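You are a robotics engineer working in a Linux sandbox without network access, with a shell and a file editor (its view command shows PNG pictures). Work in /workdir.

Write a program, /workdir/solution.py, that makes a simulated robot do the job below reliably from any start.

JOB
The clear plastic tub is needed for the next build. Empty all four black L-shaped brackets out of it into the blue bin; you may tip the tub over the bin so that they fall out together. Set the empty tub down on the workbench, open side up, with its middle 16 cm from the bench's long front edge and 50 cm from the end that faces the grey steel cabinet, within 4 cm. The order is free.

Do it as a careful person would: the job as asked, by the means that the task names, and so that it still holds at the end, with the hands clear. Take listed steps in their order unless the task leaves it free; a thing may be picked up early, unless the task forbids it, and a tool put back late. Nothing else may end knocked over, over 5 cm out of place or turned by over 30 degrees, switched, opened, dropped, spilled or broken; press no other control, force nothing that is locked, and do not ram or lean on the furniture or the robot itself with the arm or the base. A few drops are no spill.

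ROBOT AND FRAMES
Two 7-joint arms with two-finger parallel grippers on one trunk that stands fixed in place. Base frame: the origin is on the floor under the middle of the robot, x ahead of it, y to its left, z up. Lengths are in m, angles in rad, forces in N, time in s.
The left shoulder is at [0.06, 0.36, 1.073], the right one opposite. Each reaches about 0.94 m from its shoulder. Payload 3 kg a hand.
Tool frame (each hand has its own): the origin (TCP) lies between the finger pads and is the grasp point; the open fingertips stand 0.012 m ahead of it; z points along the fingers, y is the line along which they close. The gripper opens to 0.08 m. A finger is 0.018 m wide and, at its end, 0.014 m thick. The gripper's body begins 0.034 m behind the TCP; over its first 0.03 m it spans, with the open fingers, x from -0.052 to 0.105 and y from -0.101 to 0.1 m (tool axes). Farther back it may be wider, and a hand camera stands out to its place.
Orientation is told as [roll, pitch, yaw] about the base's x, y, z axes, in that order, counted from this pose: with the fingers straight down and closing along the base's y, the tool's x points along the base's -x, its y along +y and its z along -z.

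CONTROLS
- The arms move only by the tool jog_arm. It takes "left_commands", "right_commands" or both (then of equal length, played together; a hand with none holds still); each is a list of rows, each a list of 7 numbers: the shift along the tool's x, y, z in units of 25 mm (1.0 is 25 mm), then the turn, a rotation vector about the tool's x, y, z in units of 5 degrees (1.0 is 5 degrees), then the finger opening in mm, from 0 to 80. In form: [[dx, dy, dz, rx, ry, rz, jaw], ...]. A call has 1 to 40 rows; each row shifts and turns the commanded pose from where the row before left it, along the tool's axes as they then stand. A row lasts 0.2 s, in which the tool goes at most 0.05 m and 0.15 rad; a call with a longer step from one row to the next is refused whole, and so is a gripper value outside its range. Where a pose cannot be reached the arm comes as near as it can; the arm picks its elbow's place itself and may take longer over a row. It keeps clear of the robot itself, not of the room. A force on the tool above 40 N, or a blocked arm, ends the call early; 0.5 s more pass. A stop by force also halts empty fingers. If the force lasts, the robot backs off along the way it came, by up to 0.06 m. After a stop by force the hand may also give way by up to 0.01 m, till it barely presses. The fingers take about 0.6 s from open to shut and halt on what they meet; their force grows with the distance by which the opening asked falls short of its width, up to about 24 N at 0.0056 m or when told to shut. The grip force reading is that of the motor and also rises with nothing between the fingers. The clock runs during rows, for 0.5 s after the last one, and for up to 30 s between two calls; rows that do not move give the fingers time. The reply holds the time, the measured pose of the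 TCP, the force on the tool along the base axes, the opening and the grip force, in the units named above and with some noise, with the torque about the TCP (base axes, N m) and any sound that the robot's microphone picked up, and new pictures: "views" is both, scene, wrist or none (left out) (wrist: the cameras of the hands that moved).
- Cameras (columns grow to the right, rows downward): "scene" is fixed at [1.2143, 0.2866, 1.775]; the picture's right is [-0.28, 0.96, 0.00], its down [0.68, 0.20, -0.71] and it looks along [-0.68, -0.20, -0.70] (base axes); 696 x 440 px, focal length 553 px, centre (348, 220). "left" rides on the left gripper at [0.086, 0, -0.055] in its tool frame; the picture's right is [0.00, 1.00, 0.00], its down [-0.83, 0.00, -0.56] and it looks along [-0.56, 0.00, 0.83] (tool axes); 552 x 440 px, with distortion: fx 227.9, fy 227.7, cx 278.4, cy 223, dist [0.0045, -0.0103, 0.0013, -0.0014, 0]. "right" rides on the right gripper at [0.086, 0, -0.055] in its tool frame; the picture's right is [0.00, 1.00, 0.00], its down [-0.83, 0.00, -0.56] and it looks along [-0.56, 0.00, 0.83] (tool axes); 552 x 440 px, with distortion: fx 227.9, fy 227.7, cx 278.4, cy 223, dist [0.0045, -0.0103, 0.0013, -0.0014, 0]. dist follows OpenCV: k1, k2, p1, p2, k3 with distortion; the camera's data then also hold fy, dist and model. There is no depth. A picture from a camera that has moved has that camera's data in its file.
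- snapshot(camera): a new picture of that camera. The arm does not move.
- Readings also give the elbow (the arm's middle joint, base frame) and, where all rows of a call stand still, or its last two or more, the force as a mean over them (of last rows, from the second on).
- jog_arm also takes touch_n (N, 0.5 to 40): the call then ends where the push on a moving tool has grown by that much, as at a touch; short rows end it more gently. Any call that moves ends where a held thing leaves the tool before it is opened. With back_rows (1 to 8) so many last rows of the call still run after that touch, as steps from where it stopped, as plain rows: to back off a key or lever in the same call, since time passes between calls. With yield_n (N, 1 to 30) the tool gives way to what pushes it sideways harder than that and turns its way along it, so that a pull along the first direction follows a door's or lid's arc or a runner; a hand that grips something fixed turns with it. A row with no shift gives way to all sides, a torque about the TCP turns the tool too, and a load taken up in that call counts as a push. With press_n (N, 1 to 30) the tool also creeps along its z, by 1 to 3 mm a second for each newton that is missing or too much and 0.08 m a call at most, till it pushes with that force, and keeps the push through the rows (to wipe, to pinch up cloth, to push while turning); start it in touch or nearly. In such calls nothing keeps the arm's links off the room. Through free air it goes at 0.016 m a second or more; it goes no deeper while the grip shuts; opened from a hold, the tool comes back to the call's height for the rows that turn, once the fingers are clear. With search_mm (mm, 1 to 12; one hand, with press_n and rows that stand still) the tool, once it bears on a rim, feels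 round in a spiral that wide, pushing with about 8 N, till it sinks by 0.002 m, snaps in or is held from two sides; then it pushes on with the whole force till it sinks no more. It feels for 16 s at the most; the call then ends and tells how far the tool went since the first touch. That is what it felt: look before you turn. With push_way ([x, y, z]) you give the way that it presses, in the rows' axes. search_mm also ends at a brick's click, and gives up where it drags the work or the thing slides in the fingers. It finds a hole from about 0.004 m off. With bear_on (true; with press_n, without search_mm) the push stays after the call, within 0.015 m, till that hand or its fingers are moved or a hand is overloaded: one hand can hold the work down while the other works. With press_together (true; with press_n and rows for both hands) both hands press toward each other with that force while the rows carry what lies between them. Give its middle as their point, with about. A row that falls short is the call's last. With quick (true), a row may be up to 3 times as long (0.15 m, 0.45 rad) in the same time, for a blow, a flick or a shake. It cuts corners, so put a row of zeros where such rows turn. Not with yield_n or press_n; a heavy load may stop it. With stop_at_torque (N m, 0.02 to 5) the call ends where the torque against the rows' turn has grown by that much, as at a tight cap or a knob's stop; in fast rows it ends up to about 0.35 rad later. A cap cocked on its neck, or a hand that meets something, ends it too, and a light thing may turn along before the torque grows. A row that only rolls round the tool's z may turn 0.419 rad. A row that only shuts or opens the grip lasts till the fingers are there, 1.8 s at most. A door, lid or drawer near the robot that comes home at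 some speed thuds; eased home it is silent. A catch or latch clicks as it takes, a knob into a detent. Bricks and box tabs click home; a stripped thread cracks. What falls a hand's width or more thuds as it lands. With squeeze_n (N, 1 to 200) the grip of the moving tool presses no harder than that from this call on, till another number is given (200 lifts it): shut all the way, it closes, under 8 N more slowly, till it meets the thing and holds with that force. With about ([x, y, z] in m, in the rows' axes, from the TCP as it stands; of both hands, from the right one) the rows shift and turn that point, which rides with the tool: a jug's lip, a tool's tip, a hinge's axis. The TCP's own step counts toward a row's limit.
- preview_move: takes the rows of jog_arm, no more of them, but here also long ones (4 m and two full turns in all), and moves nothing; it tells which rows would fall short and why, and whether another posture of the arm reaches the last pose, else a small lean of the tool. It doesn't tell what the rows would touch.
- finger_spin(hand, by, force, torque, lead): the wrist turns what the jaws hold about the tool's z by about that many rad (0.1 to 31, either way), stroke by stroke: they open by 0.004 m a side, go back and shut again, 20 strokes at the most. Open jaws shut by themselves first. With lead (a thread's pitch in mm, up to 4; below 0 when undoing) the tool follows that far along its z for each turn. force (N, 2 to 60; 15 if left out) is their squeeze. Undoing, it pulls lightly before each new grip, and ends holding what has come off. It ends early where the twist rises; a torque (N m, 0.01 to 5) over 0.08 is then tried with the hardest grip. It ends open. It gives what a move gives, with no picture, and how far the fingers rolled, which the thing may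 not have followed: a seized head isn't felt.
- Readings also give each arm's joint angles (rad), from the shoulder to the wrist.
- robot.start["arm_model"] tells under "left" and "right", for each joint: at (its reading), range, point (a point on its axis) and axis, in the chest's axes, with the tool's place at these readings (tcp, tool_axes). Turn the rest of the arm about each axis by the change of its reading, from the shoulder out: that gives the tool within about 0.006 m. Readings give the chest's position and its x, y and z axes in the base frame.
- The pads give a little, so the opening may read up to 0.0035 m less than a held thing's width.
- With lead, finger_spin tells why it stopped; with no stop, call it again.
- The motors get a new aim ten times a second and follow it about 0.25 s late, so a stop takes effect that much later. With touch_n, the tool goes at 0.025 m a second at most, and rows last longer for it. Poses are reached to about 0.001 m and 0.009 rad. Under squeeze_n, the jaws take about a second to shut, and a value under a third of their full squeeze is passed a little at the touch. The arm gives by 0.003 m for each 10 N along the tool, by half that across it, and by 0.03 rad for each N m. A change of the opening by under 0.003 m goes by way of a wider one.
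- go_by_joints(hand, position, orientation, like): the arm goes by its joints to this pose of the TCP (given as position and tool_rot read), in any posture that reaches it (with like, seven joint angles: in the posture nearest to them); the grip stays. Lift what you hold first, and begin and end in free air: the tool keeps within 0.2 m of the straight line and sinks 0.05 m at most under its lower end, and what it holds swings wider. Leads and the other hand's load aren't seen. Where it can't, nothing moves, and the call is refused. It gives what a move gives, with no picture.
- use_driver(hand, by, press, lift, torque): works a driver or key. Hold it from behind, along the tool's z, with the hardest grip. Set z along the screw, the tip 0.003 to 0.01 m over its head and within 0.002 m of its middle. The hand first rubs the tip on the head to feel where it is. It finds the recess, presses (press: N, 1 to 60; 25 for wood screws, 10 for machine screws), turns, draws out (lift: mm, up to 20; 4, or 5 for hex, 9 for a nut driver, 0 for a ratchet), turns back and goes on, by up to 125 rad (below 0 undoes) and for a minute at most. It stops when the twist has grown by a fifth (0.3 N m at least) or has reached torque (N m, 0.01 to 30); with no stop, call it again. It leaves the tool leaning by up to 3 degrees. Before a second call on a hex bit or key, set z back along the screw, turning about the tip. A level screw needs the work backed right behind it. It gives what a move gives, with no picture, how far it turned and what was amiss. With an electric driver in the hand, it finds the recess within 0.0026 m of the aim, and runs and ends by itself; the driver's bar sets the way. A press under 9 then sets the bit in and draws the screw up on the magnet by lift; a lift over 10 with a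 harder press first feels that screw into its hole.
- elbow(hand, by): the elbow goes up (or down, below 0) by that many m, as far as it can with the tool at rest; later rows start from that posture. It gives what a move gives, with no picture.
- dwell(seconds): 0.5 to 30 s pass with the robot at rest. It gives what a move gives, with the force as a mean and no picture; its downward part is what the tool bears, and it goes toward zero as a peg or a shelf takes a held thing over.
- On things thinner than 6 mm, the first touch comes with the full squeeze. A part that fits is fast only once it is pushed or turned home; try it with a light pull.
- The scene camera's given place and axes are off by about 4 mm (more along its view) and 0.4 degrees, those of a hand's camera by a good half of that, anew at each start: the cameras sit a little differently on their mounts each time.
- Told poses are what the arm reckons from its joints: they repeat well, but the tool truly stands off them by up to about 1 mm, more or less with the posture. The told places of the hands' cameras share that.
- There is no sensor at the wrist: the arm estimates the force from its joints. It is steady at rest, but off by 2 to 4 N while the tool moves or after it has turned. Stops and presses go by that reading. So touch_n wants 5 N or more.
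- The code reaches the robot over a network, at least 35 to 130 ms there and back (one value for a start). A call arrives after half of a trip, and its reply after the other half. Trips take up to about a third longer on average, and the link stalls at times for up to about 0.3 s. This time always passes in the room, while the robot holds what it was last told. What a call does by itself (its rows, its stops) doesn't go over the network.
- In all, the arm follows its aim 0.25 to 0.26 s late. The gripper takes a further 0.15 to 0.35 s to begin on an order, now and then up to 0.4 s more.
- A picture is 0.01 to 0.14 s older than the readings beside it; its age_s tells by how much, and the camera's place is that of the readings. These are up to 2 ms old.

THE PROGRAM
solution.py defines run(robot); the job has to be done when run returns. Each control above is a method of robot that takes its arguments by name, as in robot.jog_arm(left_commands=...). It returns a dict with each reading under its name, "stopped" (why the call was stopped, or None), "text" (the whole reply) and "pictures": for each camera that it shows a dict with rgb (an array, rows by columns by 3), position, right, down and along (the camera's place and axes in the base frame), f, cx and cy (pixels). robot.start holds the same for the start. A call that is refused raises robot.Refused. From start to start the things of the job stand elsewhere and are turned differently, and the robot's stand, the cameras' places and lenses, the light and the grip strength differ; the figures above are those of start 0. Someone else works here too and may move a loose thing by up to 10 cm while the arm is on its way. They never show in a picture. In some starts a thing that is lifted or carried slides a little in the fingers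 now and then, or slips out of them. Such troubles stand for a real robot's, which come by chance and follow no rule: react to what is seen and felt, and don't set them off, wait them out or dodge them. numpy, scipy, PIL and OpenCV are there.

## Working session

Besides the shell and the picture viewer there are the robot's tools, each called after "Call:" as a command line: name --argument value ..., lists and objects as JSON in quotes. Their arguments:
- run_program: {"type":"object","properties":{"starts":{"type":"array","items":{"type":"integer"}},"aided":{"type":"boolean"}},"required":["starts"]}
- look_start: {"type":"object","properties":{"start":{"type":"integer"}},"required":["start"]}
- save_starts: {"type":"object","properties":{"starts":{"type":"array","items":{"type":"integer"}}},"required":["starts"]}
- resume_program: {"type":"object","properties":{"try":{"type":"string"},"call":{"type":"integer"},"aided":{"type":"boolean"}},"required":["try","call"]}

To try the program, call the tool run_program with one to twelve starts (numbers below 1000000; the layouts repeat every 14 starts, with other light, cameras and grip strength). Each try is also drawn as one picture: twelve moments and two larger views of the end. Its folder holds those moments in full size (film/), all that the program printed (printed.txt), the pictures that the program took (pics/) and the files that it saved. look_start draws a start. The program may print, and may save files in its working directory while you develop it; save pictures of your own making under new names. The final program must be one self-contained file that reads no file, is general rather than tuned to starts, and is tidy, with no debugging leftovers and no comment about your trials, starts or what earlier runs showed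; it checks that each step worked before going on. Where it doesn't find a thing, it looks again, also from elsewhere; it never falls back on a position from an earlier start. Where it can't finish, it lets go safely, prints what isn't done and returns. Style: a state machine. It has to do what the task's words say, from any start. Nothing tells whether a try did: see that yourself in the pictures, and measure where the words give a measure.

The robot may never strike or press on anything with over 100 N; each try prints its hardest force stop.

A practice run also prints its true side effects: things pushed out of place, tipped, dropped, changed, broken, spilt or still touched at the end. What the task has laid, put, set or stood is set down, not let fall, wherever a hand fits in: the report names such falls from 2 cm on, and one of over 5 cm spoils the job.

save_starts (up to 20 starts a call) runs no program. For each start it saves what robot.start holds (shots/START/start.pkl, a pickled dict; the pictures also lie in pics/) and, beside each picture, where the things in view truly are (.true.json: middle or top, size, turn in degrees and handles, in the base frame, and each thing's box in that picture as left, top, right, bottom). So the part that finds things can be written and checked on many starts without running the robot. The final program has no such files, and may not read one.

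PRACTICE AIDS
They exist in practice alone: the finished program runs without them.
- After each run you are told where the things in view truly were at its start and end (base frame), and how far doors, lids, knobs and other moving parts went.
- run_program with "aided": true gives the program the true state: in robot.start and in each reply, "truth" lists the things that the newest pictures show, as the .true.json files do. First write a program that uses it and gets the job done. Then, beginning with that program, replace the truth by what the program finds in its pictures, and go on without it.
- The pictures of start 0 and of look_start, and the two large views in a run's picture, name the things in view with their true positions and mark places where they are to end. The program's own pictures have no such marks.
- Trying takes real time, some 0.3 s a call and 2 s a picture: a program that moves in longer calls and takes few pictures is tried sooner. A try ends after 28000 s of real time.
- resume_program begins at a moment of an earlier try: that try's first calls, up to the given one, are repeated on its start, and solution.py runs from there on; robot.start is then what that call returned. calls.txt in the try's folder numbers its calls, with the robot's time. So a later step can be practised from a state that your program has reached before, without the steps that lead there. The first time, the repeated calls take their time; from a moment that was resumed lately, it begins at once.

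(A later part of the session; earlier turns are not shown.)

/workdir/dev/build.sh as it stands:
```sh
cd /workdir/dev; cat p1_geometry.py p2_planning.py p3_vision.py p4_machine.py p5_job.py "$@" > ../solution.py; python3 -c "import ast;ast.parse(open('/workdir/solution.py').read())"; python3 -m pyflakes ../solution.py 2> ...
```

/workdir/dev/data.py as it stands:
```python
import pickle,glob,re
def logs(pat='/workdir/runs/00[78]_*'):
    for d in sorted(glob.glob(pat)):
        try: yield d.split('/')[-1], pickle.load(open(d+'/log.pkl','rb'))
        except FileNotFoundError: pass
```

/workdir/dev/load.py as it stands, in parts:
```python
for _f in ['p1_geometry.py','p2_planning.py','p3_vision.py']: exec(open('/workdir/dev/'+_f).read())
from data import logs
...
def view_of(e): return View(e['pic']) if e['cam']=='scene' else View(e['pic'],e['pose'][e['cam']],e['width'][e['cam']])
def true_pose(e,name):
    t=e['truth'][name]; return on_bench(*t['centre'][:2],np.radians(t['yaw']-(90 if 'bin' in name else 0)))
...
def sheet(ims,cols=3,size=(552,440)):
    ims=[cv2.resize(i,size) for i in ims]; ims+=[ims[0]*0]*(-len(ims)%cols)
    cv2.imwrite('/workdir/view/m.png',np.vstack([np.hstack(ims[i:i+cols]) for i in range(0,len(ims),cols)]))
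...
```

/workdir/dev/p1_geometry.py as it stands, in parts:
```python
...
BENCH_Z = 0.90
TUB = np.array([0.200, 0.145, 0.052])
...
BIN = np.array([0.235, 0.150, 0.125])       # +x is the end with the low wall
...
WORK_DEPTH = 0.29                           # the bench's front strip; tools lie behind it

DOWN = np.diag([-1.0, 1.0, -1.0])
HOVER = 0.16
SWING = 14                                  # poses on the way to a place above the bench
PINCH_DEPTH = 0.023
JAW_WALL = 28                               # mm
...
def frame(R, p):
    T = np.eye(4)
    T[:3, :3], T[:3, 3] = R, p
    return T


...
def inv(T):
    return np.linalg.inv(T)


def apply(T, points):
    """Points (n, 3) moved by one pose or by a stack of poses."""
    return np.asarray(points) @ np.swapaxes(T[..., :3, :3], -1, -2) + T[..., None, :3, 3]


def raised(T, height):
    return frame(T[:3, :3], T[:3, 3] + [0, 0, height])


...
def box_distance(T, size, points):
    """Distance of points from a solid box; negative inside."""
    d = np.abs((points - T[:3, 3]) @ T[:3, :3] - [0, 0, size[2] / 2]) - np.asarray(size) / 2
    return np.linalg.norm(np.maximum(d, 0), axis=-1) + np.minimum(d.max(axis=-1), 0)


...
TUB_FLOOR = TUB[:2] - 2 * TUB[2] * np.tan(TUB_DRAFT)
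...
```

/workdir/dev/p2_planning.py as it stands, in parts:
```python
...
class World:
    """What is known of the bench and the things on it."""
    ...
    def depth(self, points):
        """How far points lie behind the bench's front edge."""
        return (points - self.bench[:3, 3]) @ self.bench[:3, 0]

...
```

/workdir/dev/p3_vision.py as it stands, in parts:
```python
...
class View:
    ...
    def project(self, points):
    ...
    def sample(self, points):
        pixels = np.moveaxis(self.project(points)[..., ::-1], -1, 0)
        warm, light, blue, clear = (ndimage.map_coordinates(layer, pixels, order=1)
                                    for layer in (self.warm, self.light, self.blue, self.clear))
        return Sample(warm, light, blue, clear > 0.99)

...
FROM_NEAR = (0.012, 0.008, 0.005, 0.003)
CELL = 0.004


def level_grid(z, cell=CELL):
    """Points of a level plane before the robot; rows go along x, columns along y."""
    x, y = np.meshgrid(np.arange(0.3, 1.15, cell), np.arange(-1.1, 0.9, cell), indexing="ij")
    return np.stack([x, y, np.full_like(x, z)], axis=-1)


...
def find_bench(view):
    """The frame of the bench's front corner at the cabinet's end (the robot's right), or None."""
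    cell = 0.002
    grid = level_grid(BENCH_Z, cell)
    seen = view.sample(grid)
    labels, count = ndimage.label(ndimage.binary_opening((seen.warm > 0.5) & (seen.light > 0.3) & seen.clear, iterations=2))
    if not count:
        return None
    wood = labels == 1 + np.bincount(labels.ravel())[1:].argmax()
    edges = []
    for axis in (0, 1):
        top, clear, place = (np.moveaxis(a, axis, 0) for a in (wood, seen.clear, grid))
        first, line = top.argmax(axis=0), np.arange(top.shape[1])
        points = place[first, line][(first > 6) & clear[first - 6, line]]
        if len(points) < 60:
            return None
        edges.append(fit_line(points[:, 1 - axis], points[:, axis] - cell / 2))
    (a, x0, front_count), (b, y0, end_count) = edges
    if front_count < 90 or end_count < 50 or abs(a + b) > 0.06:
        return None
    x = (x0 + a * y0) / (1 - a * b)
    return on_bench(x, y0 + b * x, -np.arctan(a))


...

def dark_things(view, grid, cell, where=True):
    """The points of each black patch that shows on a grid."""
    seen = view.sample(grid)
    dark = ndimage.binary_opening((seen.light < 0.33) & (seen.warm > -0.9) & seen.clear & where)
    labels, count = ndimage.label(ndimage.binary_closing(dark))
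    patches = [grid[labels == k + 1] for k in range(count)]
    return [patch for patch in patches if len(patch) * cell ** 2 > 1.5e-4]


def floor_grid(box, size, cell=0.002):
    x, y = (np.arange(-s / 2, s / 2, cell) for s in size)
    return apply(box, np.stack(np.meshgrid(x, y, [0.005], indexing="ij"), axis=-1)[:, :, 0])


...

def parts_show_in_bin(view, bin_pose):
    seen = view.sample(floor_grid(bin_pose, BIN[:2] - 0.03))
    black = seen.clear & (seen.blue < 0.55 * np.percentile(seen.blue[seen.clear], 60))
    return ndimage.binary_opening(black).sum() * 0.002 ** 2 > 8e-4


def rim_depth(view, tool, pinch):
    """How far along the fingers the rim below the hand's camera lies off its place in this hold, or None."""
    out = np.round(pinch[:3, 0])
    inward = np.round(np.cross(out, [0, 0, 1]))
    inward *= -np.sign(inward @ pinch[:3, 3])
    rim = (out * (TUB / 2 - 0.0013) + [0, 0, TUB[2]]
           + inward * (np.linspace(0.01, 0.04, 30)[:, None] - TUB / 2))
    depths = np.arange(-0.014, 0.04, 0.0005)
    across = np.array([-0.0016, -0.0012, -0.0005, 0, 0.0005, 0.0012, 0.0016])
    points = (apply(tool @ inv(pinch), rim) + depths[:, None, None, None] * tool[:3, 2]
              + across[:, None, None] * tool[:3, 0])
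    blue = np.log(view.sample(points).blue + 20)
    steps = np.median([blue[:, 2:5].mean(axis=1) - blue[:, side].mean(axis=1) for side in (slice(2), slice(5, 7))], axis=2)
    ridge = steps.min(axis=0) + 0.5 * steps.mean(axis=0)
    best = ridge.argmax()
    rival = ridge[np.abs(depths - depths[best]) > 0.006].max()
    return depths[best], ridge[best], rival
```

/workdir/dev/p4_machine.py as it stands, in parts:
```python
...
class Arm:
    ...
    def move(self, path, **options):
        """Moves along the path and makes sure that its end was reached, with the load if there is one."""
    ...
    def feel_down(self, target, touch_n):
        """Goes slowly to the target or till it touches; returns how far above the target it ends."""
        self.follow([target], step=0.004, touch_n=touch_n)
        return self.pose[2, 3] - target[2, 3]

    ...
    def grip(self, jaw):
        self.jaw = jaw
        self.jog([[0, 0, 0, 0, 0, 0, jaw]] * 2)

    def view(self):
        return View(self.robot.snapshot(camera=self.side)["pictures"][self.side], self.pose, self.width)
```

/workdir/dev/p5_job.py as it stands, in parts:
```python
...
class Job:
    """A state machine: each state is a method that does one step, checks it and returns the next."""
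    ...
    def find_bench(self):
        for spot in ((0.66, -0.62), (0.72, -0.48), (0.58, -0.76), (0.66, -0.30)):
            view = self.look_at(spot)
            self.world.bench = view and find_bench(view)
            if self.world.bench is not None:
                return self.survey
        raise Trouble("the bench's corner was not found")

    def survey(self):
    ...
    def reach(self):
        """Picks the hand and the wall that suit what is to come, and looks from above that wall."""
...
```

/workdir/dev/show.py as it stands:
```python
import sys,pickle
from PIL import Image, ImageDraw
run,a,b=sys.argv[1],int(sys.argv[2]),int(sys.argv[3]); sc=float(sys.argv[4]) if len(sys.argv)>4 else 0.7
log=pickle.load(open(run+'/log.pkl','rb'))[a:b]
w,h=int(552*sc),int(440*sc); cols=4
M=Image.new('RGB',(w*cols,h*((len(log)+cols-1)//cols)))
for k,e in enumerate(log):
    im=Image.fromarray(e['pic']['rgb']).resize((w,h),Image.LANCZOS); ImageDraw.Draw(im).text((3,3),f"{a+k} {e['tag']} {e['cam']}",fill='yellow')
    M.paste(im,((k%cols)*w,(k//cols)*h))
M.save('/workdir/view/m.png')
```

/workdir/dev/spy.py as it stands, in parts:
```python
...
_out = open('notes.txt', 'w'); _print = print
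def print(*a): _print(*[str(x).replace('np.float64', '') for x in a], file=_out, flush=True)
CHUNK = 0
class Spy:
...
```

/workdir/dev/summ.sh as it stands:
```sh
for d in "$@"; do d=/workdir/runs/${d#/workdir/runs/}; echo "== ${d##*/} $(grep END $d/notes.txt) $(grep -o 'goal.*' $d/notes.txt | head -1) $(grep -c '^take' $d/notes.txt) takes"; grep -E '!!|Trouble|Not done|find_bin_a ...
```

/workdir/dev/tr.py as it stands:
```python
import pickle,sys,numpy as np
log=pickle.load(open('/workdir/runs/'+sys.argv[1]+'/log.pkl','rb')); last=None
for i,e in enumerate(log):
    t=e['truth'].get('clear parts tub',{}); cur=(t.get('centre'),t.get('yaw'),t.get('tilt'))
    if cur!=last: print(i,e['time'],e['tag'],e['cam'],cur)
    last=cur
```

```bash
cd /workdir/dev; sh summ.sh /workdir/runs/011_*
```

```text
== 011_start25 END True troubles 0 t 107.7 goal [-1. -2.] 2 takes
== 011_start26 END True troubles 0 t 113.2 goal [-6.  1.] 2 takes
== 011_start27 END True troubles 0 t 119.3 goal [-5. -1.] 2 takes
== 011_start28 END True troubles 0 t 114.2 goal [-2.  2.] 2 takes
== 011_start29 END True troubles 1 t 131.2 goal [-4.  1.] 3 takes
  !! STOP take stopped in row 7 (left hand): the held thing left the tool [] t 34.1 w 0.0 [0.6721, 0.2845, 1.0785]
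Trouble: the left hand lost its hold
  !! STOP take stopped in row 7 (left hand): the held thing left the tool; the commanded pose is now the measured one [] t 34.1 w 0.0 [0.6721, 0.2845, 1.0785]
== 011_start30 END True troubles 0 t 110.5 goal [-4. -0.] 2 takes
== 011_start31 END True troubles 0 t 115.8 goal [-2. -3.] 2 takes
== 011_start32 END True troubles 2 t 133.4 goal [5. 0.] 2 takes
  held find_bin_again 47.7 0.0023 1.139 off(tool,mm) [-2. -5. 41.] tilt 8 exp 0
  held find_bin_again 47.7 0.0023 1.139 off(tool,mm) [-2. -5. 41.] tilt 8 exp 0
  held find_bin_again 47.7 0.0023 1.139 off(tool,mm) [-2. -5. 41.] tilt 8 exp 0
  held find_bin_again 47.7 0.0023 1.139 off(tool,mm) [-2. -5. 41.] tilt 8 exp 0
find_bin_again l t 47.7 cpu 0.7 loaded bin [1. 2.] 0
Trouble: the tub did not come to stand on the bench
  !! STOP recover stopped in row 10 (left hand): the held thing left the tool [] t 79.7 w 0.0 [0.6064, 0.0049, 1.0884]
Trouble: the left hand lost its hold
  held pour 44.1 0.0023 1.22 off(tool,mm) [-0. -2. 37.] tilt 60 exp 62
  held find_bin_again 47.7 0.0023 1.139 off(tool,mm) [-2. -5. 41.] tilt 8 exp 0
  held find_bin_again 47.7 0.0023 1.139 off(tool,mm) [-2. -5. 41.] tilt 8 exp 0
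  held find_bin_again 47.7 0.0023 1.139 off(tool,mm) [-2. -5. 41.] tilt 8 exp 0
  held find_bin_again 47.7 0.0023 1.139 off(tool,mm) [-2. -5. 41.] tilt 8 exp 0
  held pour 56.1 0.002 1.22 off(tool,mm) [-1. -3. 41.] tilt 61 exp 62
  !! STOP recover stopped in row 10 (left hand): the held thing left the tool; the commanded pose is now the measured one [] t 79.7 w 0.0 [0.6064, 0.0049, 1.0884]
== 011_start33 END True troubles 0 t 116.8 goal [ 1. -3.] 2 takes
== 011_start34 END True troubles 0 t 82.5 goal [ 3. -3.] 1 takes
== 011_start35 END True troubles 2 t 198.4 goal [-1. -1.] 5 takes
Trouble: the tub has moved
  !! STOP put_down stopped in row 7 (left hand): the held thing left the tool [] t 109.3 w 0.0 [0.6473, 0.204, 1.0895]
Trouble: the left hand lost its hold
  !! STOP put_down stopped in row 7 (left hand): the held thing left the tool; the commanded pose is now the measured one [] t 109.3 w 0.0 [0.6473, 0.204, 1.0895]
== 011_start36 END True troubles 2 t 177.3 goal [ 1. -2.] 4 takes
  !! STOP take stopped in row 7 (right hand): the held thing left the tool [] t 83.9 w 0.0 [0.6129, 0.1702, 1.0634]
Trouble: the right hand lost its hold
  !! STOP take stopped in row 7 (right hand): the held thing left the tool [] t 116.7 w 0.0 [0.618, 0.1715, 1.0634]
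Trouble: the right hand lost its hold
  !! STOP take stopped in row 7 (right hand): the held thing left the tool; the commanded pose is now the measured one [] t 83.9 w 0.0 [0.6129, 0.1702, 1.0634]
  !! STOP take stopped in row 7 (right hand): the held thing left the tool; the commanded pose is now the measured one [] t 116.7 w 0.0 [0.618, 0.1715, 1.0634]
```

```bash
cd /workdir/dev; sed -i 's/if(m>5)print}/if(m>5 \&\& $0!=l \&\& $2=="held" || m>5 \&\& $0!=l \&\& $1=="held")print; l=$0}/; s/awk .\/held\//awk '"'"'\/^  held\//' summ.sh; sed -i 's/|find_bin_again/|^find_bin_again/' summ.sh; cat ../runs/011_start32/notes.txt | cut -c1-140 | uniq; python3 - <<'E'
import pickle
log=pickle.load(open('/workdir/runs/011_start32/log.pkl','rb'))
for i,e in enumerate(log[:17]): print(i,e['time'],e['tag'],e['cam'],e['truth']['parts bin']['centre'],e['truth']['parts bin']['yaw'],e['truth']['clear parts tub']['centre'])
E
python3 show.py ../runs/011_start32 4 16 0.8; cp ../view/m.png ../view/a.png; grep -v held ../runs/011_start36/notes.txt | cut -c1-140 | head -22; python3 tr.py 011_start36
```

```text
find_bench r t 8.6 cpu 0.2 loaded goal [5. 0.]
survey l t 20.6 cpu 0.7 loaded tub [ 2. -0.] -1 bin [1. 1.] -0
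reach l t 25.5 cpu 0.8 loaded tub [2. 1.] -0 bin [1. 1.] -0
take l t 33.8 cpu 0.1 loaded bin [1. 1.] -0 [0.096 0.    0.029] 0.0027
  held pour 44.1 0.0023 1.22 off(tool,mm) [-0. -2. 37.] tilt 60 exp 62
pour l t 44.1 cpu 0.2 loaded bin [ 1. 29.] -11
  held find_bin_again 47.7 0.0023 1.139 off(tool,mm) [-2. -5. 41.] tilt 8 exp 0
find_bin_again l t 47.7 cpu 0.7 loaded bin [1. 2.] 0
  held pour 56.1 0.002 1.22 off(tool,mm) [-1. -3. 41.] tilt 61 exp 62
pour l t 67.7 cpu 0.2  bin [1. 2.] 0
put_down l t 75.4 cpu 0.3  bin [1. 2.] 0
Trouble: the tub did not come to stand on the bench
  !! STOP recover stopped in row 10 (left hand): the held thing left the tool; the commanded pose is now the measured one [] t 79.7 w 0.0 [0
recover l t 79.7 cpu 0.0  tub [-98. 296.] 55 bin [1. 2.] 0
Trouble: the left hand lost its hold
recover l t 82.2 cpu 0.0  tub [-50.  -4.] -59 bin [1. 2.] 0
survey r t 90.6 cpu 0.7  tub [-1. -1.] 0 bin [ 2. -3.] -0
reach r t 95.0 cpu 0.2  tub [-2.  1.] 0 bin [ 2. -3.] -0
take r t 103.2 cpu 0.1  bin [ 2. -3.] -0 [-0.096  0.     0.028] 0.0027
put_down r t 114.5 cpu 0.1  tub [-1.  1.] -0 bin [ 2. -3.] -0
inspect r t 129.6 cpu 0.2  tub [-1.  1.] -0 bin [ 2. -3.] -0
finish r t 133.4 cpu 0.0  tub [-1.  1.] -0 bin [ 2. -3.] -0
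Done: the brackets are in the bin and the empty tub stands at its place.
END True troubles 2 t 133.4
0 8.6 find_bench right [0.728, 0.074, 0.962] 90.0 [0.65, 0.28, 0.926]
1 20.6 survey left [0.728, 0.074, 0.962] 90.0 [0.65, 0.28, 0.926]
2 20.6 survey right [0.728, 0.074, 0.962] 90.0 [0.65, 0.28, 0.926]
3 20.6 reach right [0.728, 0.074, 0.962] 90.0 [0.65, 0.28, 0.926]
4 25.5 reach left [0.728, 0.074, 0.962] 90.0 [0.65, 0.28, 0.926]
5 27.2 take left [0.728, 0.074, 0.962] 90.0 [0.65, 0.28, 0.926]
6 30.4 take left [0.728, 0.074, 0.962] 90.0 [0.65, 0.28, 0.926]
7 44.1 pour right [0.728, 0.046, 0.962] 101.0 [0.683, -0.022, 1.14]
8 47.7 find_bin_again scene [0.734, 0.089, 0.962] 113.0 [0.731, 0.074, 1.095]
9 47.7 find_bin_again right [0.734, 0.089, 0.962] 113.0 [0.731, 0.074, 1.095]
10 47.7 find_bin_again left [0.734, 0.089, 0.962] 113.0 [0.731, 0.074, 1.095]
11 47.7 find_bin_again right [0.734, 0.089, 0.962] 113.0 [0.731, 0.074, 1.095]
12 56.1 pour right [0.734, 0.089, 0.962] 113.0 [0.75, -0.015, 1.138]
13 90.6 survey right [0.72, 0.133, 0.962] 116.0 [0.691, -0.084, 0.926]
14 90.6 survey left [0.72, 0.133, 0.962] 116.0 [0.691, -0.084, 0.926]
15 95.0 reach right [0.72, 0.133, 0.962] 116.0 [0.691, -0.084, 0.926]
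16 96.6 take right [0.72, 0.133, 0.962] 116.0 [0.691, -0.084, 0.926]
find_bench r t 8.6 cpu 0.2 loaded goal [ 1. -2.]
survey l t 20.5 cpu 0.8 loaded tub [1. 0.] -0 bin [2. 1.] 1
reach l t 25.8 cpu 0.9 loaded tub [1. 2.] -0 bin [2. 1.] 1
take l t 34.1 cpu 0.1 loaded bin [2. 1.] 1 [-0.096 -0.     0.028] 0.0026
pour l t 53.3 cpu 0.3  bin [2. 1.] 1
put_down l t 65.0 cpu 0.3  tub [1. 2.] -0 bin [2. 0.] 1
reach r t 75.4 cpu 0.2  tub [0. 0.] -0 bin [2. 0.] 1
take r t 83.9 cpu 0.1  tub [0. 0.] -0 bin [2. 0.] 1 [-0.096  0.     0.029] 0.0
Trouble: the right hand lost its hold
recover r t 86.7 cpu 0.0  tub [ 1. -1.] -1 bin [2. 0.] 1
survey l t 97.1 cpu 0.8  tub [2. 2.] -0 bin [1. 2.] -0
reach r t 108.2 cpu 0.2  tub [1. 0.] -1 bin [1. 2.] -0
take r t 116.7 cpu 0.1  tub [1. 0.] -1 bin [1. 2.] -0 [-0.096 -0.     0.029] 0.0
Trouble: the right hand lost its hold
recover r t 119.5 cpu 0.0  tub [ 2. -0.] -1 bin [1. 2.] -0
survey l t 129.7 cpu 0.8  tub [ 1. -0.] 1 bin [ 1. -1.] 1
reach r t 140.9 cpu 0.2  tub [-0.  1.] 0 bin [ 1. -1.] 1
take r t 149.5 cpu 0.1  bin [ 1. -1.] 1 [-0.096  0.     0.029] 0.0026
put_down r t 163.7 cpu 0.1  tub [-1.  0.] 0 bin [ 1. -1.] 1
inspect r t 173.3 cpu 0.1  tub [-1. -2.] -0 bin [ 1. -1.] 1
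finish r t 177.3 cpu 0.0  tub [-1. -2.] -0 bin [ 1. -1.] 1
Done: the brackets are in the bin and the empty tub stands at its place.
0 8.6 find_bench right ([0.698, 0.262, 0.926], -148.0, 0)
7 42.0 pour right ([0.682, -0.087, 1.159], -141.0, 63)
8 65.0 put_down left ([0.696, 0.218, 0.926], -150.0, 0)
12 97.1 survey left ([0.7, 0.219, 0.926], -150.0, 0)
17 129.7 survey left ([0.703, 0.22, 0.926], -151.0, 0)
22 163.7 put_down right ([0.711, -0.272, 0.926], -75.0, 0)
```

View /workdir/view/a.png

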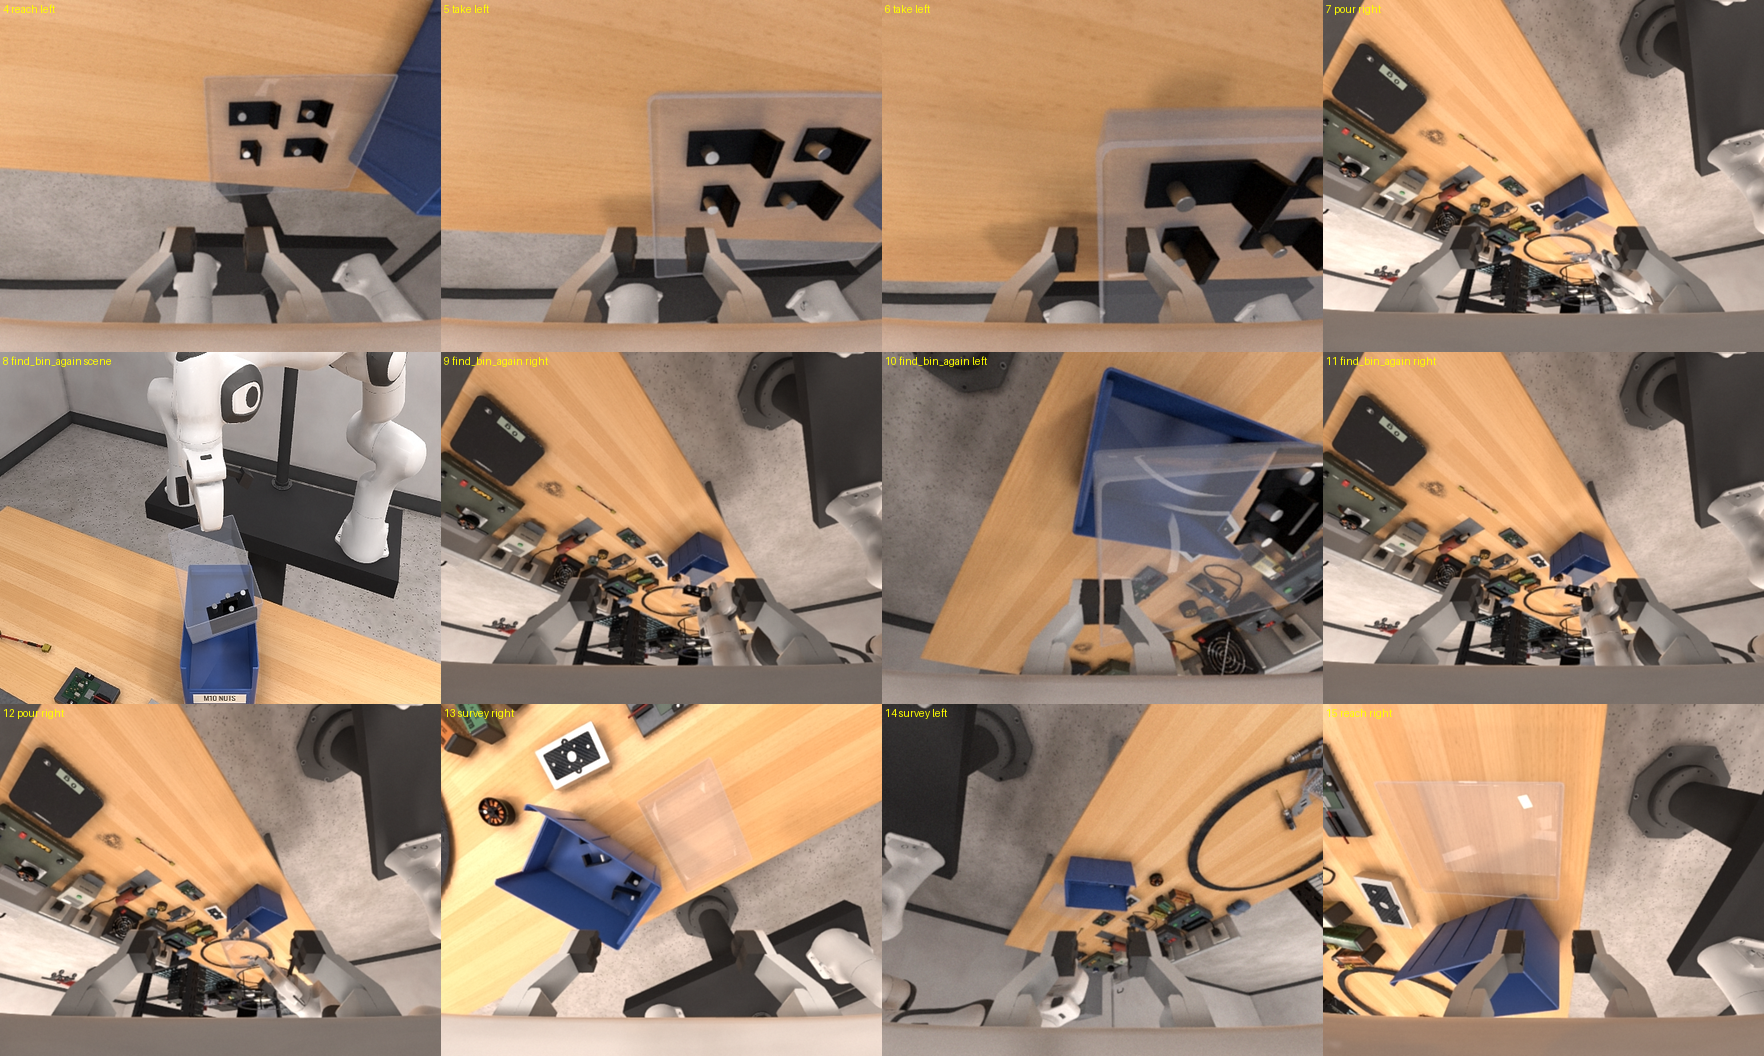

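```bash
cd /workdir/dev
cat > exp2.py <<'E'

_run = run
def run(robot):
    spy = Spy(robot); job = Job(spy); spy.job = job
    try:
        job.find_bench(); job.survey(); job.reach()
        arm, w = job.arm, job.world; p0 = job.pinch; grasp = w.tub @ p0
        arm.move([raised(grasp, 0.05)]); arm.feel_down(grasp, 6); spy.tag = 'ref'; arm.view()
        for s in (0, 0.008, 0.015, 0.021, 0.026, 0.030):
            g = grasp @ frame(np.eye(3), [0, 0, -s]); arm.move([g], step=0.01); arm.grip(0); w0 = arm.width
            spy.tag = f'closed{s}'; 
            if s == 0: arm.view()
            try:
                arm.move([raised(g, 0.19)], step=0.025); spy.tag = f'lift{s}'; arm.view(); w1 = arm.width
                if s < 0.028:
                    over = raised(g, 0.19); over[:2, 3] += 0.75 * (w.bin[:2, 3] - w.tub[:2, 3]); arm.move([over]); spy.tag = f'over{s}'; arm.view()
                    arm.move([raised(g, 0.19)])
                print('slide', s, w0, w1, arm.width, arm.readings[arm.side + '_grip_force'])
                arm.move([raised(g, 0.04)], step=0.025); print(' touch', round(arm.feel_down(raised(g, -0.008), 5) - 0.008, 4)); arm.grip(JAW_WALL)
            except Trouble as t: print('slide', s, w0, t); break
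    finally:
        pickle.dump(spy.log, open('log.pkl', 'wb'))
E
sh build.sh spy.py exp2.py
```

```text
1198 ../solution.py
```

Call:
run_program --starts '[22,27,30]' --aided true

```text
start 22: the program ran to its end; ended at 122 s after 74 calls; force stops 0; side effects: none; picture: runs/012_start22/film.png
truly, at the start (base frame, m): short camera bracket middle [0.719, 0.304, 0.917], turned -148.0 degrees; parts bin middle [0.696, -0.007, 0.962], turned 119.0 degrees; long camera bracket middle [0.651, 0.262, 0.917], turned -148.0 degrees; tiny camera bracket middle [0.678, 0.218, 0.917], turned -148.0 degrees; medium camera bracket middle [0.746, 0.26, 0.917], turned -148.0 degrees; clear parts tub middle [0.698, 0.262, 0.926], turned -148.0 degrees; workbench front strip top [0.69, 0.07, 0.9], turned -90.0 degrees
truly, at the end (base frame, m): short camera bracket middle [0.722, 0.304, 0.917], turned -149.0 degrees; parts bin middle [0.696, -0.007, 0.962], turned 119.0 degrees; long camera bracket middle [0.654, 0.261, 0.917], turned -148.0 degrees; tiny camera bracket middle [0.681, 0.217, 0.917], turned -148.0 degrees; medium camera bracket middle [0.751, 0.26, 0.917], turned -148.0 degrees; clear parts tub middle [0.701, 0.261, 0.926], turned -149.0 degrees; workbench front strip top [0.69, 0.07, 0.9], turned -90.0 degrees; brushless motor middle [0.92, 0.24, 0.923], turned -90.0 degrees; carbon motor plate middle [0.92, 0.05, 0.921], turned -97.0 degrees; assembly jig middle [0.92, 0.05, 0.91], turned -97.0 degrees; short red lead middle [0.92, -0.103, 0.916], turned -90.0 degrees
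truly, parts that move: bench scale tare button slides from 0 (shut) to 2 (open) mm: -0 at the start, -0 to -0 on the way, -0 at the end

start 27: the program ran to its end; ended at 121 s after 74 calls; force stops 0; side effects: none; picture: runs/012_start27/film.png
truly, at the start (base frame, m): short camera bracket middle [0.664, 0.327, 0.917], turned -163.0 degrees; parts bin middle [0.718, 0.005, 0.962], turned 167.0 degrees; long camera bracket middle [0.588, 0.304, 0.917], turned -163.0 degrees; tiny camera bracket middle [0.603, 0.254, 0.917], turned -163.0 degrees; medium camera bracket middle [0.679, 0.278, 0.917], turned -163.0 degrees; clear parts tub middle [0.633, 0.292, 0.926], turned -163.0 degrees; workbench front strip top [0.69, 0.07, 0.9], turned -90.0 degrees
truly, at the end (base frame, m): short camera bracket middle [0.663, 0.321, 0.917], turned -163.0 degrees; parts bin middle [0.718, 0.005, 0.962], turned 167.0 degrees; long camera bracket middle [0.585, 0.298, 0.917], turned -163.0 degrees; tiny camera bracket middle [0.6, 0.247, 0.917], turned -163.0 degrees; medium camera bracket middle [0.679, 0.271, 0.917], turned -163.0 degrees; clear parts tub middle [0.628, 0.286, 0.926], turned -163.0 degrees; workbench front strip top [0.69, 0.07, 0.9], turned -90.0 degrees; brushless motor middle [0.92, 0.24, 0.923], turned -90.0 degrees; carbon motor plate middle [0.92, 0.05, 0.921], turned -97.0 degrees; assembly jig middle [0.92, 0.05, 0.91], turned -97.0 degrees
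truly, parts that move: bench scale tare button slides from 0 (shut) to 2 (open) mm: -0 at the start, -0 to -0 on the way, -0 at the end

start 30: the program ran to its end; ended at 118 s after 74 calls; force stops 0; side effects: none; picture: runs/012_start30/film.png
truly, at the start (base frame, m): short camera bracket middle [0.669, 0.294, 0.917], turned -82.0 degrees; parts bin middle [0.686, -0.05, 0.962], turned -96.0 degrees; long camera bracket middle [0.681, 0.215, 0.917], turned -81.0 degrees; tiny camera bracket middle [0.733, 0.222, 0.917], turned -82.0 degrees; medium camera bracket middle [0.721, 0.302, 0.917], turned -81.0 degrees; clear parts tub middle [0.7, 0.258, 0.926], turned -81.0 degrees; workbench front strip top [0.64, 0.07, 0.9], turned -90.0 degrees
truly, at the end (base frame, m): short camera bracket middle [0.669, 0.291, 0.917], turned -83.0 degrees; parts bin middle [0.686, -0.05, 0.962], turned -96.0 degrees; long camera bracket middle [0.682, 0.212, 0.917], turned -81.0 degrees; tiny camera bracket middle [0.734, 0.218, 0.917], turned -81.0 degrees; medium camera bracket middle [0.722, 0.298, 0.917], turned -82.0 degrees; clear parts tub middle [0.699, 0.255, 0.926], turned -82.0 degrees; workbench front strip top [0.64, 0.07, 0.9], turned -90.0 degrees; brushless motor middle [0.87, 0.24, 0.923], turned -90.0 degrees; carbon motor plate middle [0.87, 0.05, 0.921], turned -97.0 degrees; assembly jig middle [0.87, 0.05, 0.91], turned -97.0 degrees; battery pack middle [1.04, 0.225, 0.925], turned 11.0 degrees; battery pack middle [1.025, 0.15, 0.925], turned -8.0 degrees
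truly, parts that move: bench scale tare button slides from 0 (shut) to 2 (open) mm: -0 at the start, -0 to -0 on the way, -0 at the end; near jig screw turns from 0 (shut) to 612 (open) degrees: 0 at the start, 0 to 0 on the way, 0 at the end
```

```bash
cd /workdir/runs; for d in 012_*; do echo == $d; grep -E 'slide|touch|held lift|!!' $d/notes.txt | cut -c1-120; done
```

```text
== 012_start22
  held lift0 37.5 0.0027 1.119 off(tool,mm) [ 1. -0.  2.] tilt 2 exp 1
slide 0 0.0027 0.0027 0.0027 42.1
 touch 0.0003
  held lift0.008 53.1 0.0027 1.127 off(tool,mm) [ 1. -1.  9.] tilt 2 exp 1
slide 0.008 0.0027 0.0027 0.0027 41.8
 touch -0.0005
  held lift0.015 68.8 0.0027 1.134 off(tool,mm) [-0. -1. 17.] tilt 2 exp 1
slide 0.015 0.0027 0.0027 0.0027 41.8
 touch 0.0003
  held lift0.021 84.3 0.0024 1.14 off(tool,mm) [-1. -1. 23.] tilt 2 exp 1
slide 0.021 0.0024 0.0024 0.0022 41.6
 touch 0.0064
  held lift0.026 99.9 0.0022 1.145 off(tool,mm) [ 0. -1. 29.] tilt 2 exp 0
slide 0.026 0.0022 0.0022 0.0022 42.0
 touch -0.0006
  held lift0.03 115.5 0.002 1.149 off(tool,mm) [-1. -2. 35.] tilt 4 exp 0
slide 0.03 0.002 0.002 0.002 41.9
 touch 0.0
== 012_start27
  held lift0 35.5 0.0026 1.119 off(tool,mm) [ 0. -2.  3.] tilt 2 exp 1
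slide 0 0.0026 0.0026 0.0026 39.9
 touch 0.0
  held lift0.008 50.7 0.0026 1.127 off(tool,mm) [-1. -1. 10.] tilt 2 exp 1
slide 0.008 0.0028 0.0026 0.0026 39.6
 touch -0.0002
  held lift0.015 66.2 0.0026 1.134 off(tool,mm) [-2. -1. 16.] tilt 2 exp 1
slide 0.015 0.0026 0.0026 0.0026 40.2
 touch -0.0006
  held lift0.021 81.5 0.0024 1.141 off(tool,mm) [-3. -1. 24.] tilt 2 exp 1
slide 0.021 0.0025 0.0024 0.0024 39.8
 touch -0.0003
  held lift0.026 98.3 0.0023 1.145 off(tool,mm) [-3. -2. 30.] tilt 3 exp 0
slide 0.026 0.0023 0.0023 0.0023 40.4
 touch 0.0
  held lift0.03 114.8 0.002 1.148 off(tool,mm) [-5. -2. 36.] tilt 4 exp 1
slide 0.03 0.002 0.002 0.002 40.3
 touch 0.0005
== 012_start30
  held lift0 35.2 0.0027 1.119 off(tool,mm) [-0.  0.  2.] tilt 2 exp 0
slide 0 0.0027 0.0027 0.0027 30.2
 touch 0.0011
  held lift0.008 50.5 0.0027 1.127 off(tool,mm) [ 0. -1. 10.] tilt 2 exp 0
slide 0.008 0.0027 0.0027 0.0027 30.3
 touch -0.0004
  held lift0.015 65.6 0.0027 1.134 off(tool,mm) [-1. -0. 17.] tilt 2 exp 1
slide 0.015 0.0027 0.0027 0.0027 30.5
 touch 0.0002
  held lift0.021 80.8 0.0023 1.14 off(tool,mm) [-1.  0. 21.] tilt 2 exp 0
slide 0.021 0.0027 0.0023 0.0027 30.0
 touch -0.0006
  held lift0.026 96.1 0.0023 1.145 off(tool,mm) [-2. -1. 28.] tilt 2 exp 0
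slide 0.026 0.0023 0.0023 0.0023 30.2
 touch -0.0004
  held lift0.03 111.2 0.002 1.149 off(tool,mm) [-2. -2. 35.] tilt 4 exp 0
slide 0.03 0.002 0.002 0.002 30.0
 touch 0.0003
```

```bash
cd /workdir/dev; python3 - <<'E'
s=open('p3_vision.py').read()
a=s.index('def rim_depth')
s=s[:a]+'''def rim_slope(view, tool, pinch):
    """Tangent of the angle, off the fingers' direction, under which the hand's camera sees the rim of
    the wall below it; None if that rim does not stand out. The tangent shrinks as the tub slides out."""
    tub = inv(pinch)[:3, :3]
    inward = tub @ np.round(np.cross(pinch[:3, 0], [0, 0, 1]))
    inward *= np.sign(inward @ inv(pinch)[:3, 3])
    eye = apply(inv(tool), [view.eye])[0]
    slopes = np.arange(0.1, 0.75, 0.004)
    across = np.array([-0.05, -0.036, -0.01, 0, 0.01, 0.036, 0.05])
    points = np.zeros((len(slopes), len(across), 1, 3)) + [0, 0, -PINCH_DEPTH]
    points[..., 0, 0] = eye[0] - (slopes[:, None] + across) * (-PINCH_DEPTH - eye[2])
    blue = np.log(view.sample(apply(tool, points + np.linspace(0.007, 0.03, 30)[:, None] * inward)).blue + 20)
    band = blue[:, 2:5].mean(axis=1)
    ridge = np.median(band - np.maximum(blue[:, :2].mean(axis=1), blue[:, 5:].mean(axis=1)), axis=1)
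    ridge = ndimage.uniform_filter1d(ridge, 5)
    best = ridge.argmax()
    rival = ridge[np.abs(slopes - slopes[best]) > 0.04].max()
    return slopes[best], ridge[best], rival
'''
open('p3_vision.py','w').write(s)
E
cat > ev3.py <<'E'
exec(open('load.py').read())
for name,log in logs('/workdir/runs/012_*'):
    s=name; t0=None
    for e in log:
        if e['tag'][:3] in('ref','clo','lif','ove'):
            t,a,b=rim_slope(view_of(e),e['pose'][e['cam']],e['pinch']); t0=t0 or t
            s+=f"\n  " *(e['tag'][:3]=='lif')+f" {e['tag']} {t:.3f} -> {32*(t0/t-1):.1f} ({a*100:.0f}/{b*100:.0f})"
    print(s)
PINCH_DEPTH=0.018
for name,log in logs('/workdir/runs/00[78]_*'):
    s=name[4:]
    for e in log:
        if e['tag']=='down': side=e['cam']; pinch=inv(true_pose(e,'clear parts tub'))@e['pose'][side]; t0=None
        if e['tag'] in('down','lift','carry','tip60','untip','over','low') and e['cam']==side and abs(pinch[0,3])>0.08:
            t,a,b=rim_slope(view_of(e),e['pose'][side],pinch); s+=' |'*(t0 is None); t0=t0 or t
            s+=f" {37*(t0/t-1):.0f}({a*100:.0f}/{b*100:.0f})"
    print(s)
E
python3 ev3.py
```

```text
012_start22 ref 0.512 -> 0.0 (15/0) closed0 0.464 -> 3.3 (16/0)
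   lift0 0.460 -> 3.6 (10/0) over0 0.456 -> 3.9 (9/1)
   lift0.008 0.396 -> 9.4 (9/0) over0.008 0.396 -> 9.4 (8/0)
   lift0.015 0.324 -> 18.6 (9/0) over0.015 0.328 -> 18.0 (11/0)
   lift0.021 0.308 -> 21.2 (8/0) over0.021 0.288 -> 24.9 (8/-1)
   lift0.026 0.272 -> 28.2 (7/-0) over0.026 0.268 -> 29.1 (7/-1)
   lift0.03 0.252 -> 33.0 (7/-0)
012_start27 ref 0.456 -> 0.0 (15/1) closed0 0.440 -> 1.2 (15/1)
   lift0 0.436 -> 1.5 (10/0) over0 0.436 -> 1.5 (14/4)
   lift0.008 0.388 -> 5.6 (9/-0) over0.008 0.392 -> 5.2 (11/2)
   lift0.015 0.360 -> 8.5 (9/0) over0.015 0.360 -> 8.5 (9/2)
   lift0.021 0.340 -> 10.9 (8/-0) over0.021 0.332 -> 12.0 (8/1)
   lift0.026 0.300 -> 16.6 (7/-0) over0.026 0.296 -> 17.3 (9/2)
   lift0.03 0.284 -> 19.4 (8/0)
012_start30 ref 0.504 -> 0.0 (16/2) closed0 0.456 -> 3.4 (16/2)
   lift0 0.456 -> 3.4 (9/0) over0 0.456 -> 3.4 (12/1)
   lift0.008 0.384 -> 10.0 (9/-0) over0.008 0.384 -> 10.0 (9/1)
   lift0.015 0.316 -> 19.0 (7/-0) over0.015 0.316 -> 19.0 (9/-1)
   lift0.021 0.284 -> 24.8 (8/-0) over0.021 0.288 -> 24.0 (7/-1)
   lift0.026 0.276 -> 26.4 (8/-1) over0.026 0.280 -> 25.6 (6/-1)
   lift0.03 0.256 -> 31.0 (7/-1)
start1 | 0(14/1) 0(9/-0) 0(15/2) 0(0/-1) 0(14/1) -0(9/-0) 0(11/-0) | 0(11/-0) 0(6/-0) 0(7/-0) 0(9/-0)
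start2 | 0(16/0) 0(8/-0) 0(6/1) 1(3/0) 0(6/1) 1(9/-1) 0(8/-0)
start4 | 0(16/1) 1(11/0) 1(9/1) 1(4/0) 1(9/-0) 1(10/-0) 1(13/-0) | 0(9/0) 0(7/0) 0(7/-0) 0(9/-0)
start5 | 0(15/0) 0(9/1) -0(6/1) -0(5/-0) 0(6/-1) -0(10/-0) 0(14/1) | 0(10/1) 3(9/1) 3(7/1) 3(10/1)
start6 | 0(10/-0) -0(10/0) 0(10/0) 6(5/-1) 0(10/-1) 0(9/-0) 0(10/-0)
start7 | 0(11/-1) -1(9/-1) -1(7/-0) -1(7/-1) -0(5/-1) -0(9/-0) -0(9/1) | 0(12/-0) 0(5/0) 0(6/1) 0(8/-0)
start8 | 0(15/-1) -1(11/0) -1(12/1) -1(7/7) 0(13/-0) -0(11/-0) 0(14/-0) | 0(13/-1) -0(8/-1) -0(7/-0) 0(13/-0)
start9 | 0(-1/-1) | 0(13/1) 1(9/0) 1(9/-0) 1(12/1) | 0(11/-0) 0(6/1) 0(5/0) 0(8/0)
start10 | 0(16/-1) 0(11/0) 0(12/-0) 0(7/4) 1(11/-0) 1(11/-0) 1(14/-0) | 0(14/-1) 0(11/-0) 0(6/0) 0(14/1)
start11 | 0(13/-1) 0(9/0) 0(5/0) 0(5/1) 2(7/1) 1(8/-0) 1(15/0) | 0(11/-0) 0(9/-0) 0(6/0) 0(8/-0)
start12 | 0(16/-2) 0(10/-0) 0(10/0) 0(10/1) 0(10/-0) 0(10/0) 0(13/1) | 0(12/0) 0(6/-0) 0(6/2) -0(10/2)
start13 | 0(14/-1) 1(11/0) 1(13/-0) 90(2/1) 1(12/-1) 1(11/-0) 1(14/-0) | 0(13/0) 1(5/-0) 1(7/1) 1(10/1)
start14
start15 | 0(14/1) -0(11/0) -0(15/1) 1(1/0) -1(15/1) -1(9/-1) -1(14/-0) | 0(12/-0) -0(5/-0) 0(6/1) -0(9/2)
start16 | 0(46/2) 0(20/-0) 1(14/0) 0(0/-1) 1(16/-1) 1(7/0) 1(7/0)
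start17 | 0(18/1) 0(10/2) 1(14/0) 11(0/-1) 0(14/-0) 0(11/0) 0(15/0)
start18 | 0(16/0) 1(11/0) 0(12/0) 0(6/-1) 1(12/-0) 1(11/-0) 1(12/-0) | 0(9/0) 0(7/1) 0(5/1) 0(10/1)
start19 | 0(11/1) -0(7/-0) -0(7/-1) 0(16/-0) -0(7/-0) -0(8/-0) -0(11/-0) | 0(-0/-0) | 0(8/0) -0(4/0) 7(5/-0) 7(7/-0)
start20 | 0(11/-1) 0(10/0) 0(10/1) 0(6/-0) 0(9/0) 0(10/-0) 0(11/-0) | 0(11/1) 1(10/0) 2(7/1) 2(9/0)
start21 | 0(14/0) 1(10/-0) 1(6/0) 0(6/-0) 0(6/-2) 0(9/0) 1(12/1) | 0(13/-0) 1(6/-0) 1(7/-0) 1(8/-0)
```

```bash
cd /workdir/dev; python3 - <<'E'
s=open('p3_vision.py').read()
s=s.replace('''    rival = ridge[np.abs(slopes - slopes[best]) > 0.04].max()
    return slopes[best], ridge[best], rival
''','''    rival = ridge[np.abs(slopes - slopes[best]) > 0.04].max()
    return slopes[best] if ridge[best] > max(0.035, 2 * rival) else None
''')
a=s.index('def dark_things'); b=s.index('def parts_show_in_bin')
s=s[:a]+'''def floor_grid(box, size):
    """Points just above the bench over a rectangle round a frame."""
    x, y = (np.arange(-s / 2, s / 2, FINE_CELL) for s in size)
    return apply(box, np.stack(np.meshgrid(x, y, [0.008], indexing="ij"), axis=-1)[:, :, 0])


def black_patches(view, grid, where):
    """The points of each black patch that shows on that part of a grid."""
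    seen = view.sample(grid)
    black = ndimage.binary_opening((seen.light < 0.33) & (seen.warm > -0.9) & seen.clear & where)
    labels, count = ndimage.label(ndimage.binary_closing(black, iterations=2))
    patches = [grid[labels == k + 1] for k in range(count)]
    return [patch for patch in patches if len(patch) * FINE_CELL ** 2 > 1.5e-4]


def parts_in_tub(view, tub, world):
    grid = floor_grid(tub, TUB_FLOOR - 0.008)
    return np.vstack([NO_POINTS, *black_patches(view, grid, world.depth(grid) > 0.005)])


def parts_on_bench(view, world):
    """Black patches of a bracket's size on the bench's front strip, outside the bin and the tub."""
    along = (inv(world.bench) @ world.bin)[1, 3]
    grid = floor_grid(world.bench @ frame(np.eye(3), [0.2, along, 0]), (0.39, 1.0))
    rays = view.eye - grid
    where = rays[..., 2] > 0.65 * np.linalg.norm(rays, axis=-1)
    for box, size in ((world.bin, BIN), (world.tub, TUB)):
        passing = grid[..., None, :] + np.linspace(0, size[2], 12)[:, None] * (rays / rays[..., 2:])[..., None, :]
        where &= box_distance(box, size, passing).min(axis=-1) > 0.008
    return [patch for patch in black_patches(view, grid, where)
            if world.depth(patch).max() < WORK_DEPTH + 0.02 and np.ptp(patch, axis=0).max() < 0.11]


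'''+s[b:]
s=s.replace("CELL = 0.004\n","CELL, FINE_CELL = 0.004, 0.002\n").replace("sum() * 0.002 ** 2 > 8e-4","sum() * FINE_CELL ** 2 > 8e-4")
s=s.replace('''    cell = 0.002
    grid = level_grid(BENCH_Z, cell)''','''    grid = level_grid(BENCH_Z, FINE_CELL)''').replace("points[:, axis] - cell / 2","points[:, axis] - FINE_CELL / 2")
open('p3_vision.py','w').write(s)
s=open('p1_geometry.py').read()
s=s.replace("DOWN = np.diag([-1.0, 1.0, -1.0])\n","DOWN = np.diag([-1.0, 1.0, -1.0])\nNO_POINTS = np.empty((0, 3))\n")
open('p1_geometry.py','w').write(s)
E
cat > ev4.py <<'E'
exec(open('load.py').read())
n=0; ims=[]; t0=time.time()
for name,log in logs(sys.argv[1]):
    for i,e in enumerate(log):
        if e['cam']=='scene' or e['est']['bench'] is None or e['tag'] not in('survey','inspect','pour','put_down'): continue
        w=World(); w.bench=e['est']['bench']; w.bin=e['est']['bin'] if e['est']['bin'] is not None else true_pose(e,'parts bin'); w.tub=true_pose(e,'clear parts tub'); n+=1
        v=view_of(e); P=parts_on_bench(v,w)
        if P:
            print(name,i,e['tag'],e['cam'],[(np.round(p.mean(0)[:2],2).tolist(),round(w.depth(p).mean(),2),round(len(p)*.04,1)) for p in P])
            im=np.ascontiguousarray(e['pic']['rgb'][...,::-1])
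            for p in P: cv2.circle(im,tuple(v.project(p.mean(0)).astype(int).tolist()),14,(0,0,255),1)
            ims.append(im)
print(n,(time.time()-t0)/n)
if ims: sheet(ims[::max(1,len(ims)//6)][:6])
E
python3 ev4.py '/workdir/runs/011_*' | sed 's/np.float64//g' | cut -c1-150
```

```text
96 0.295457661151886
```

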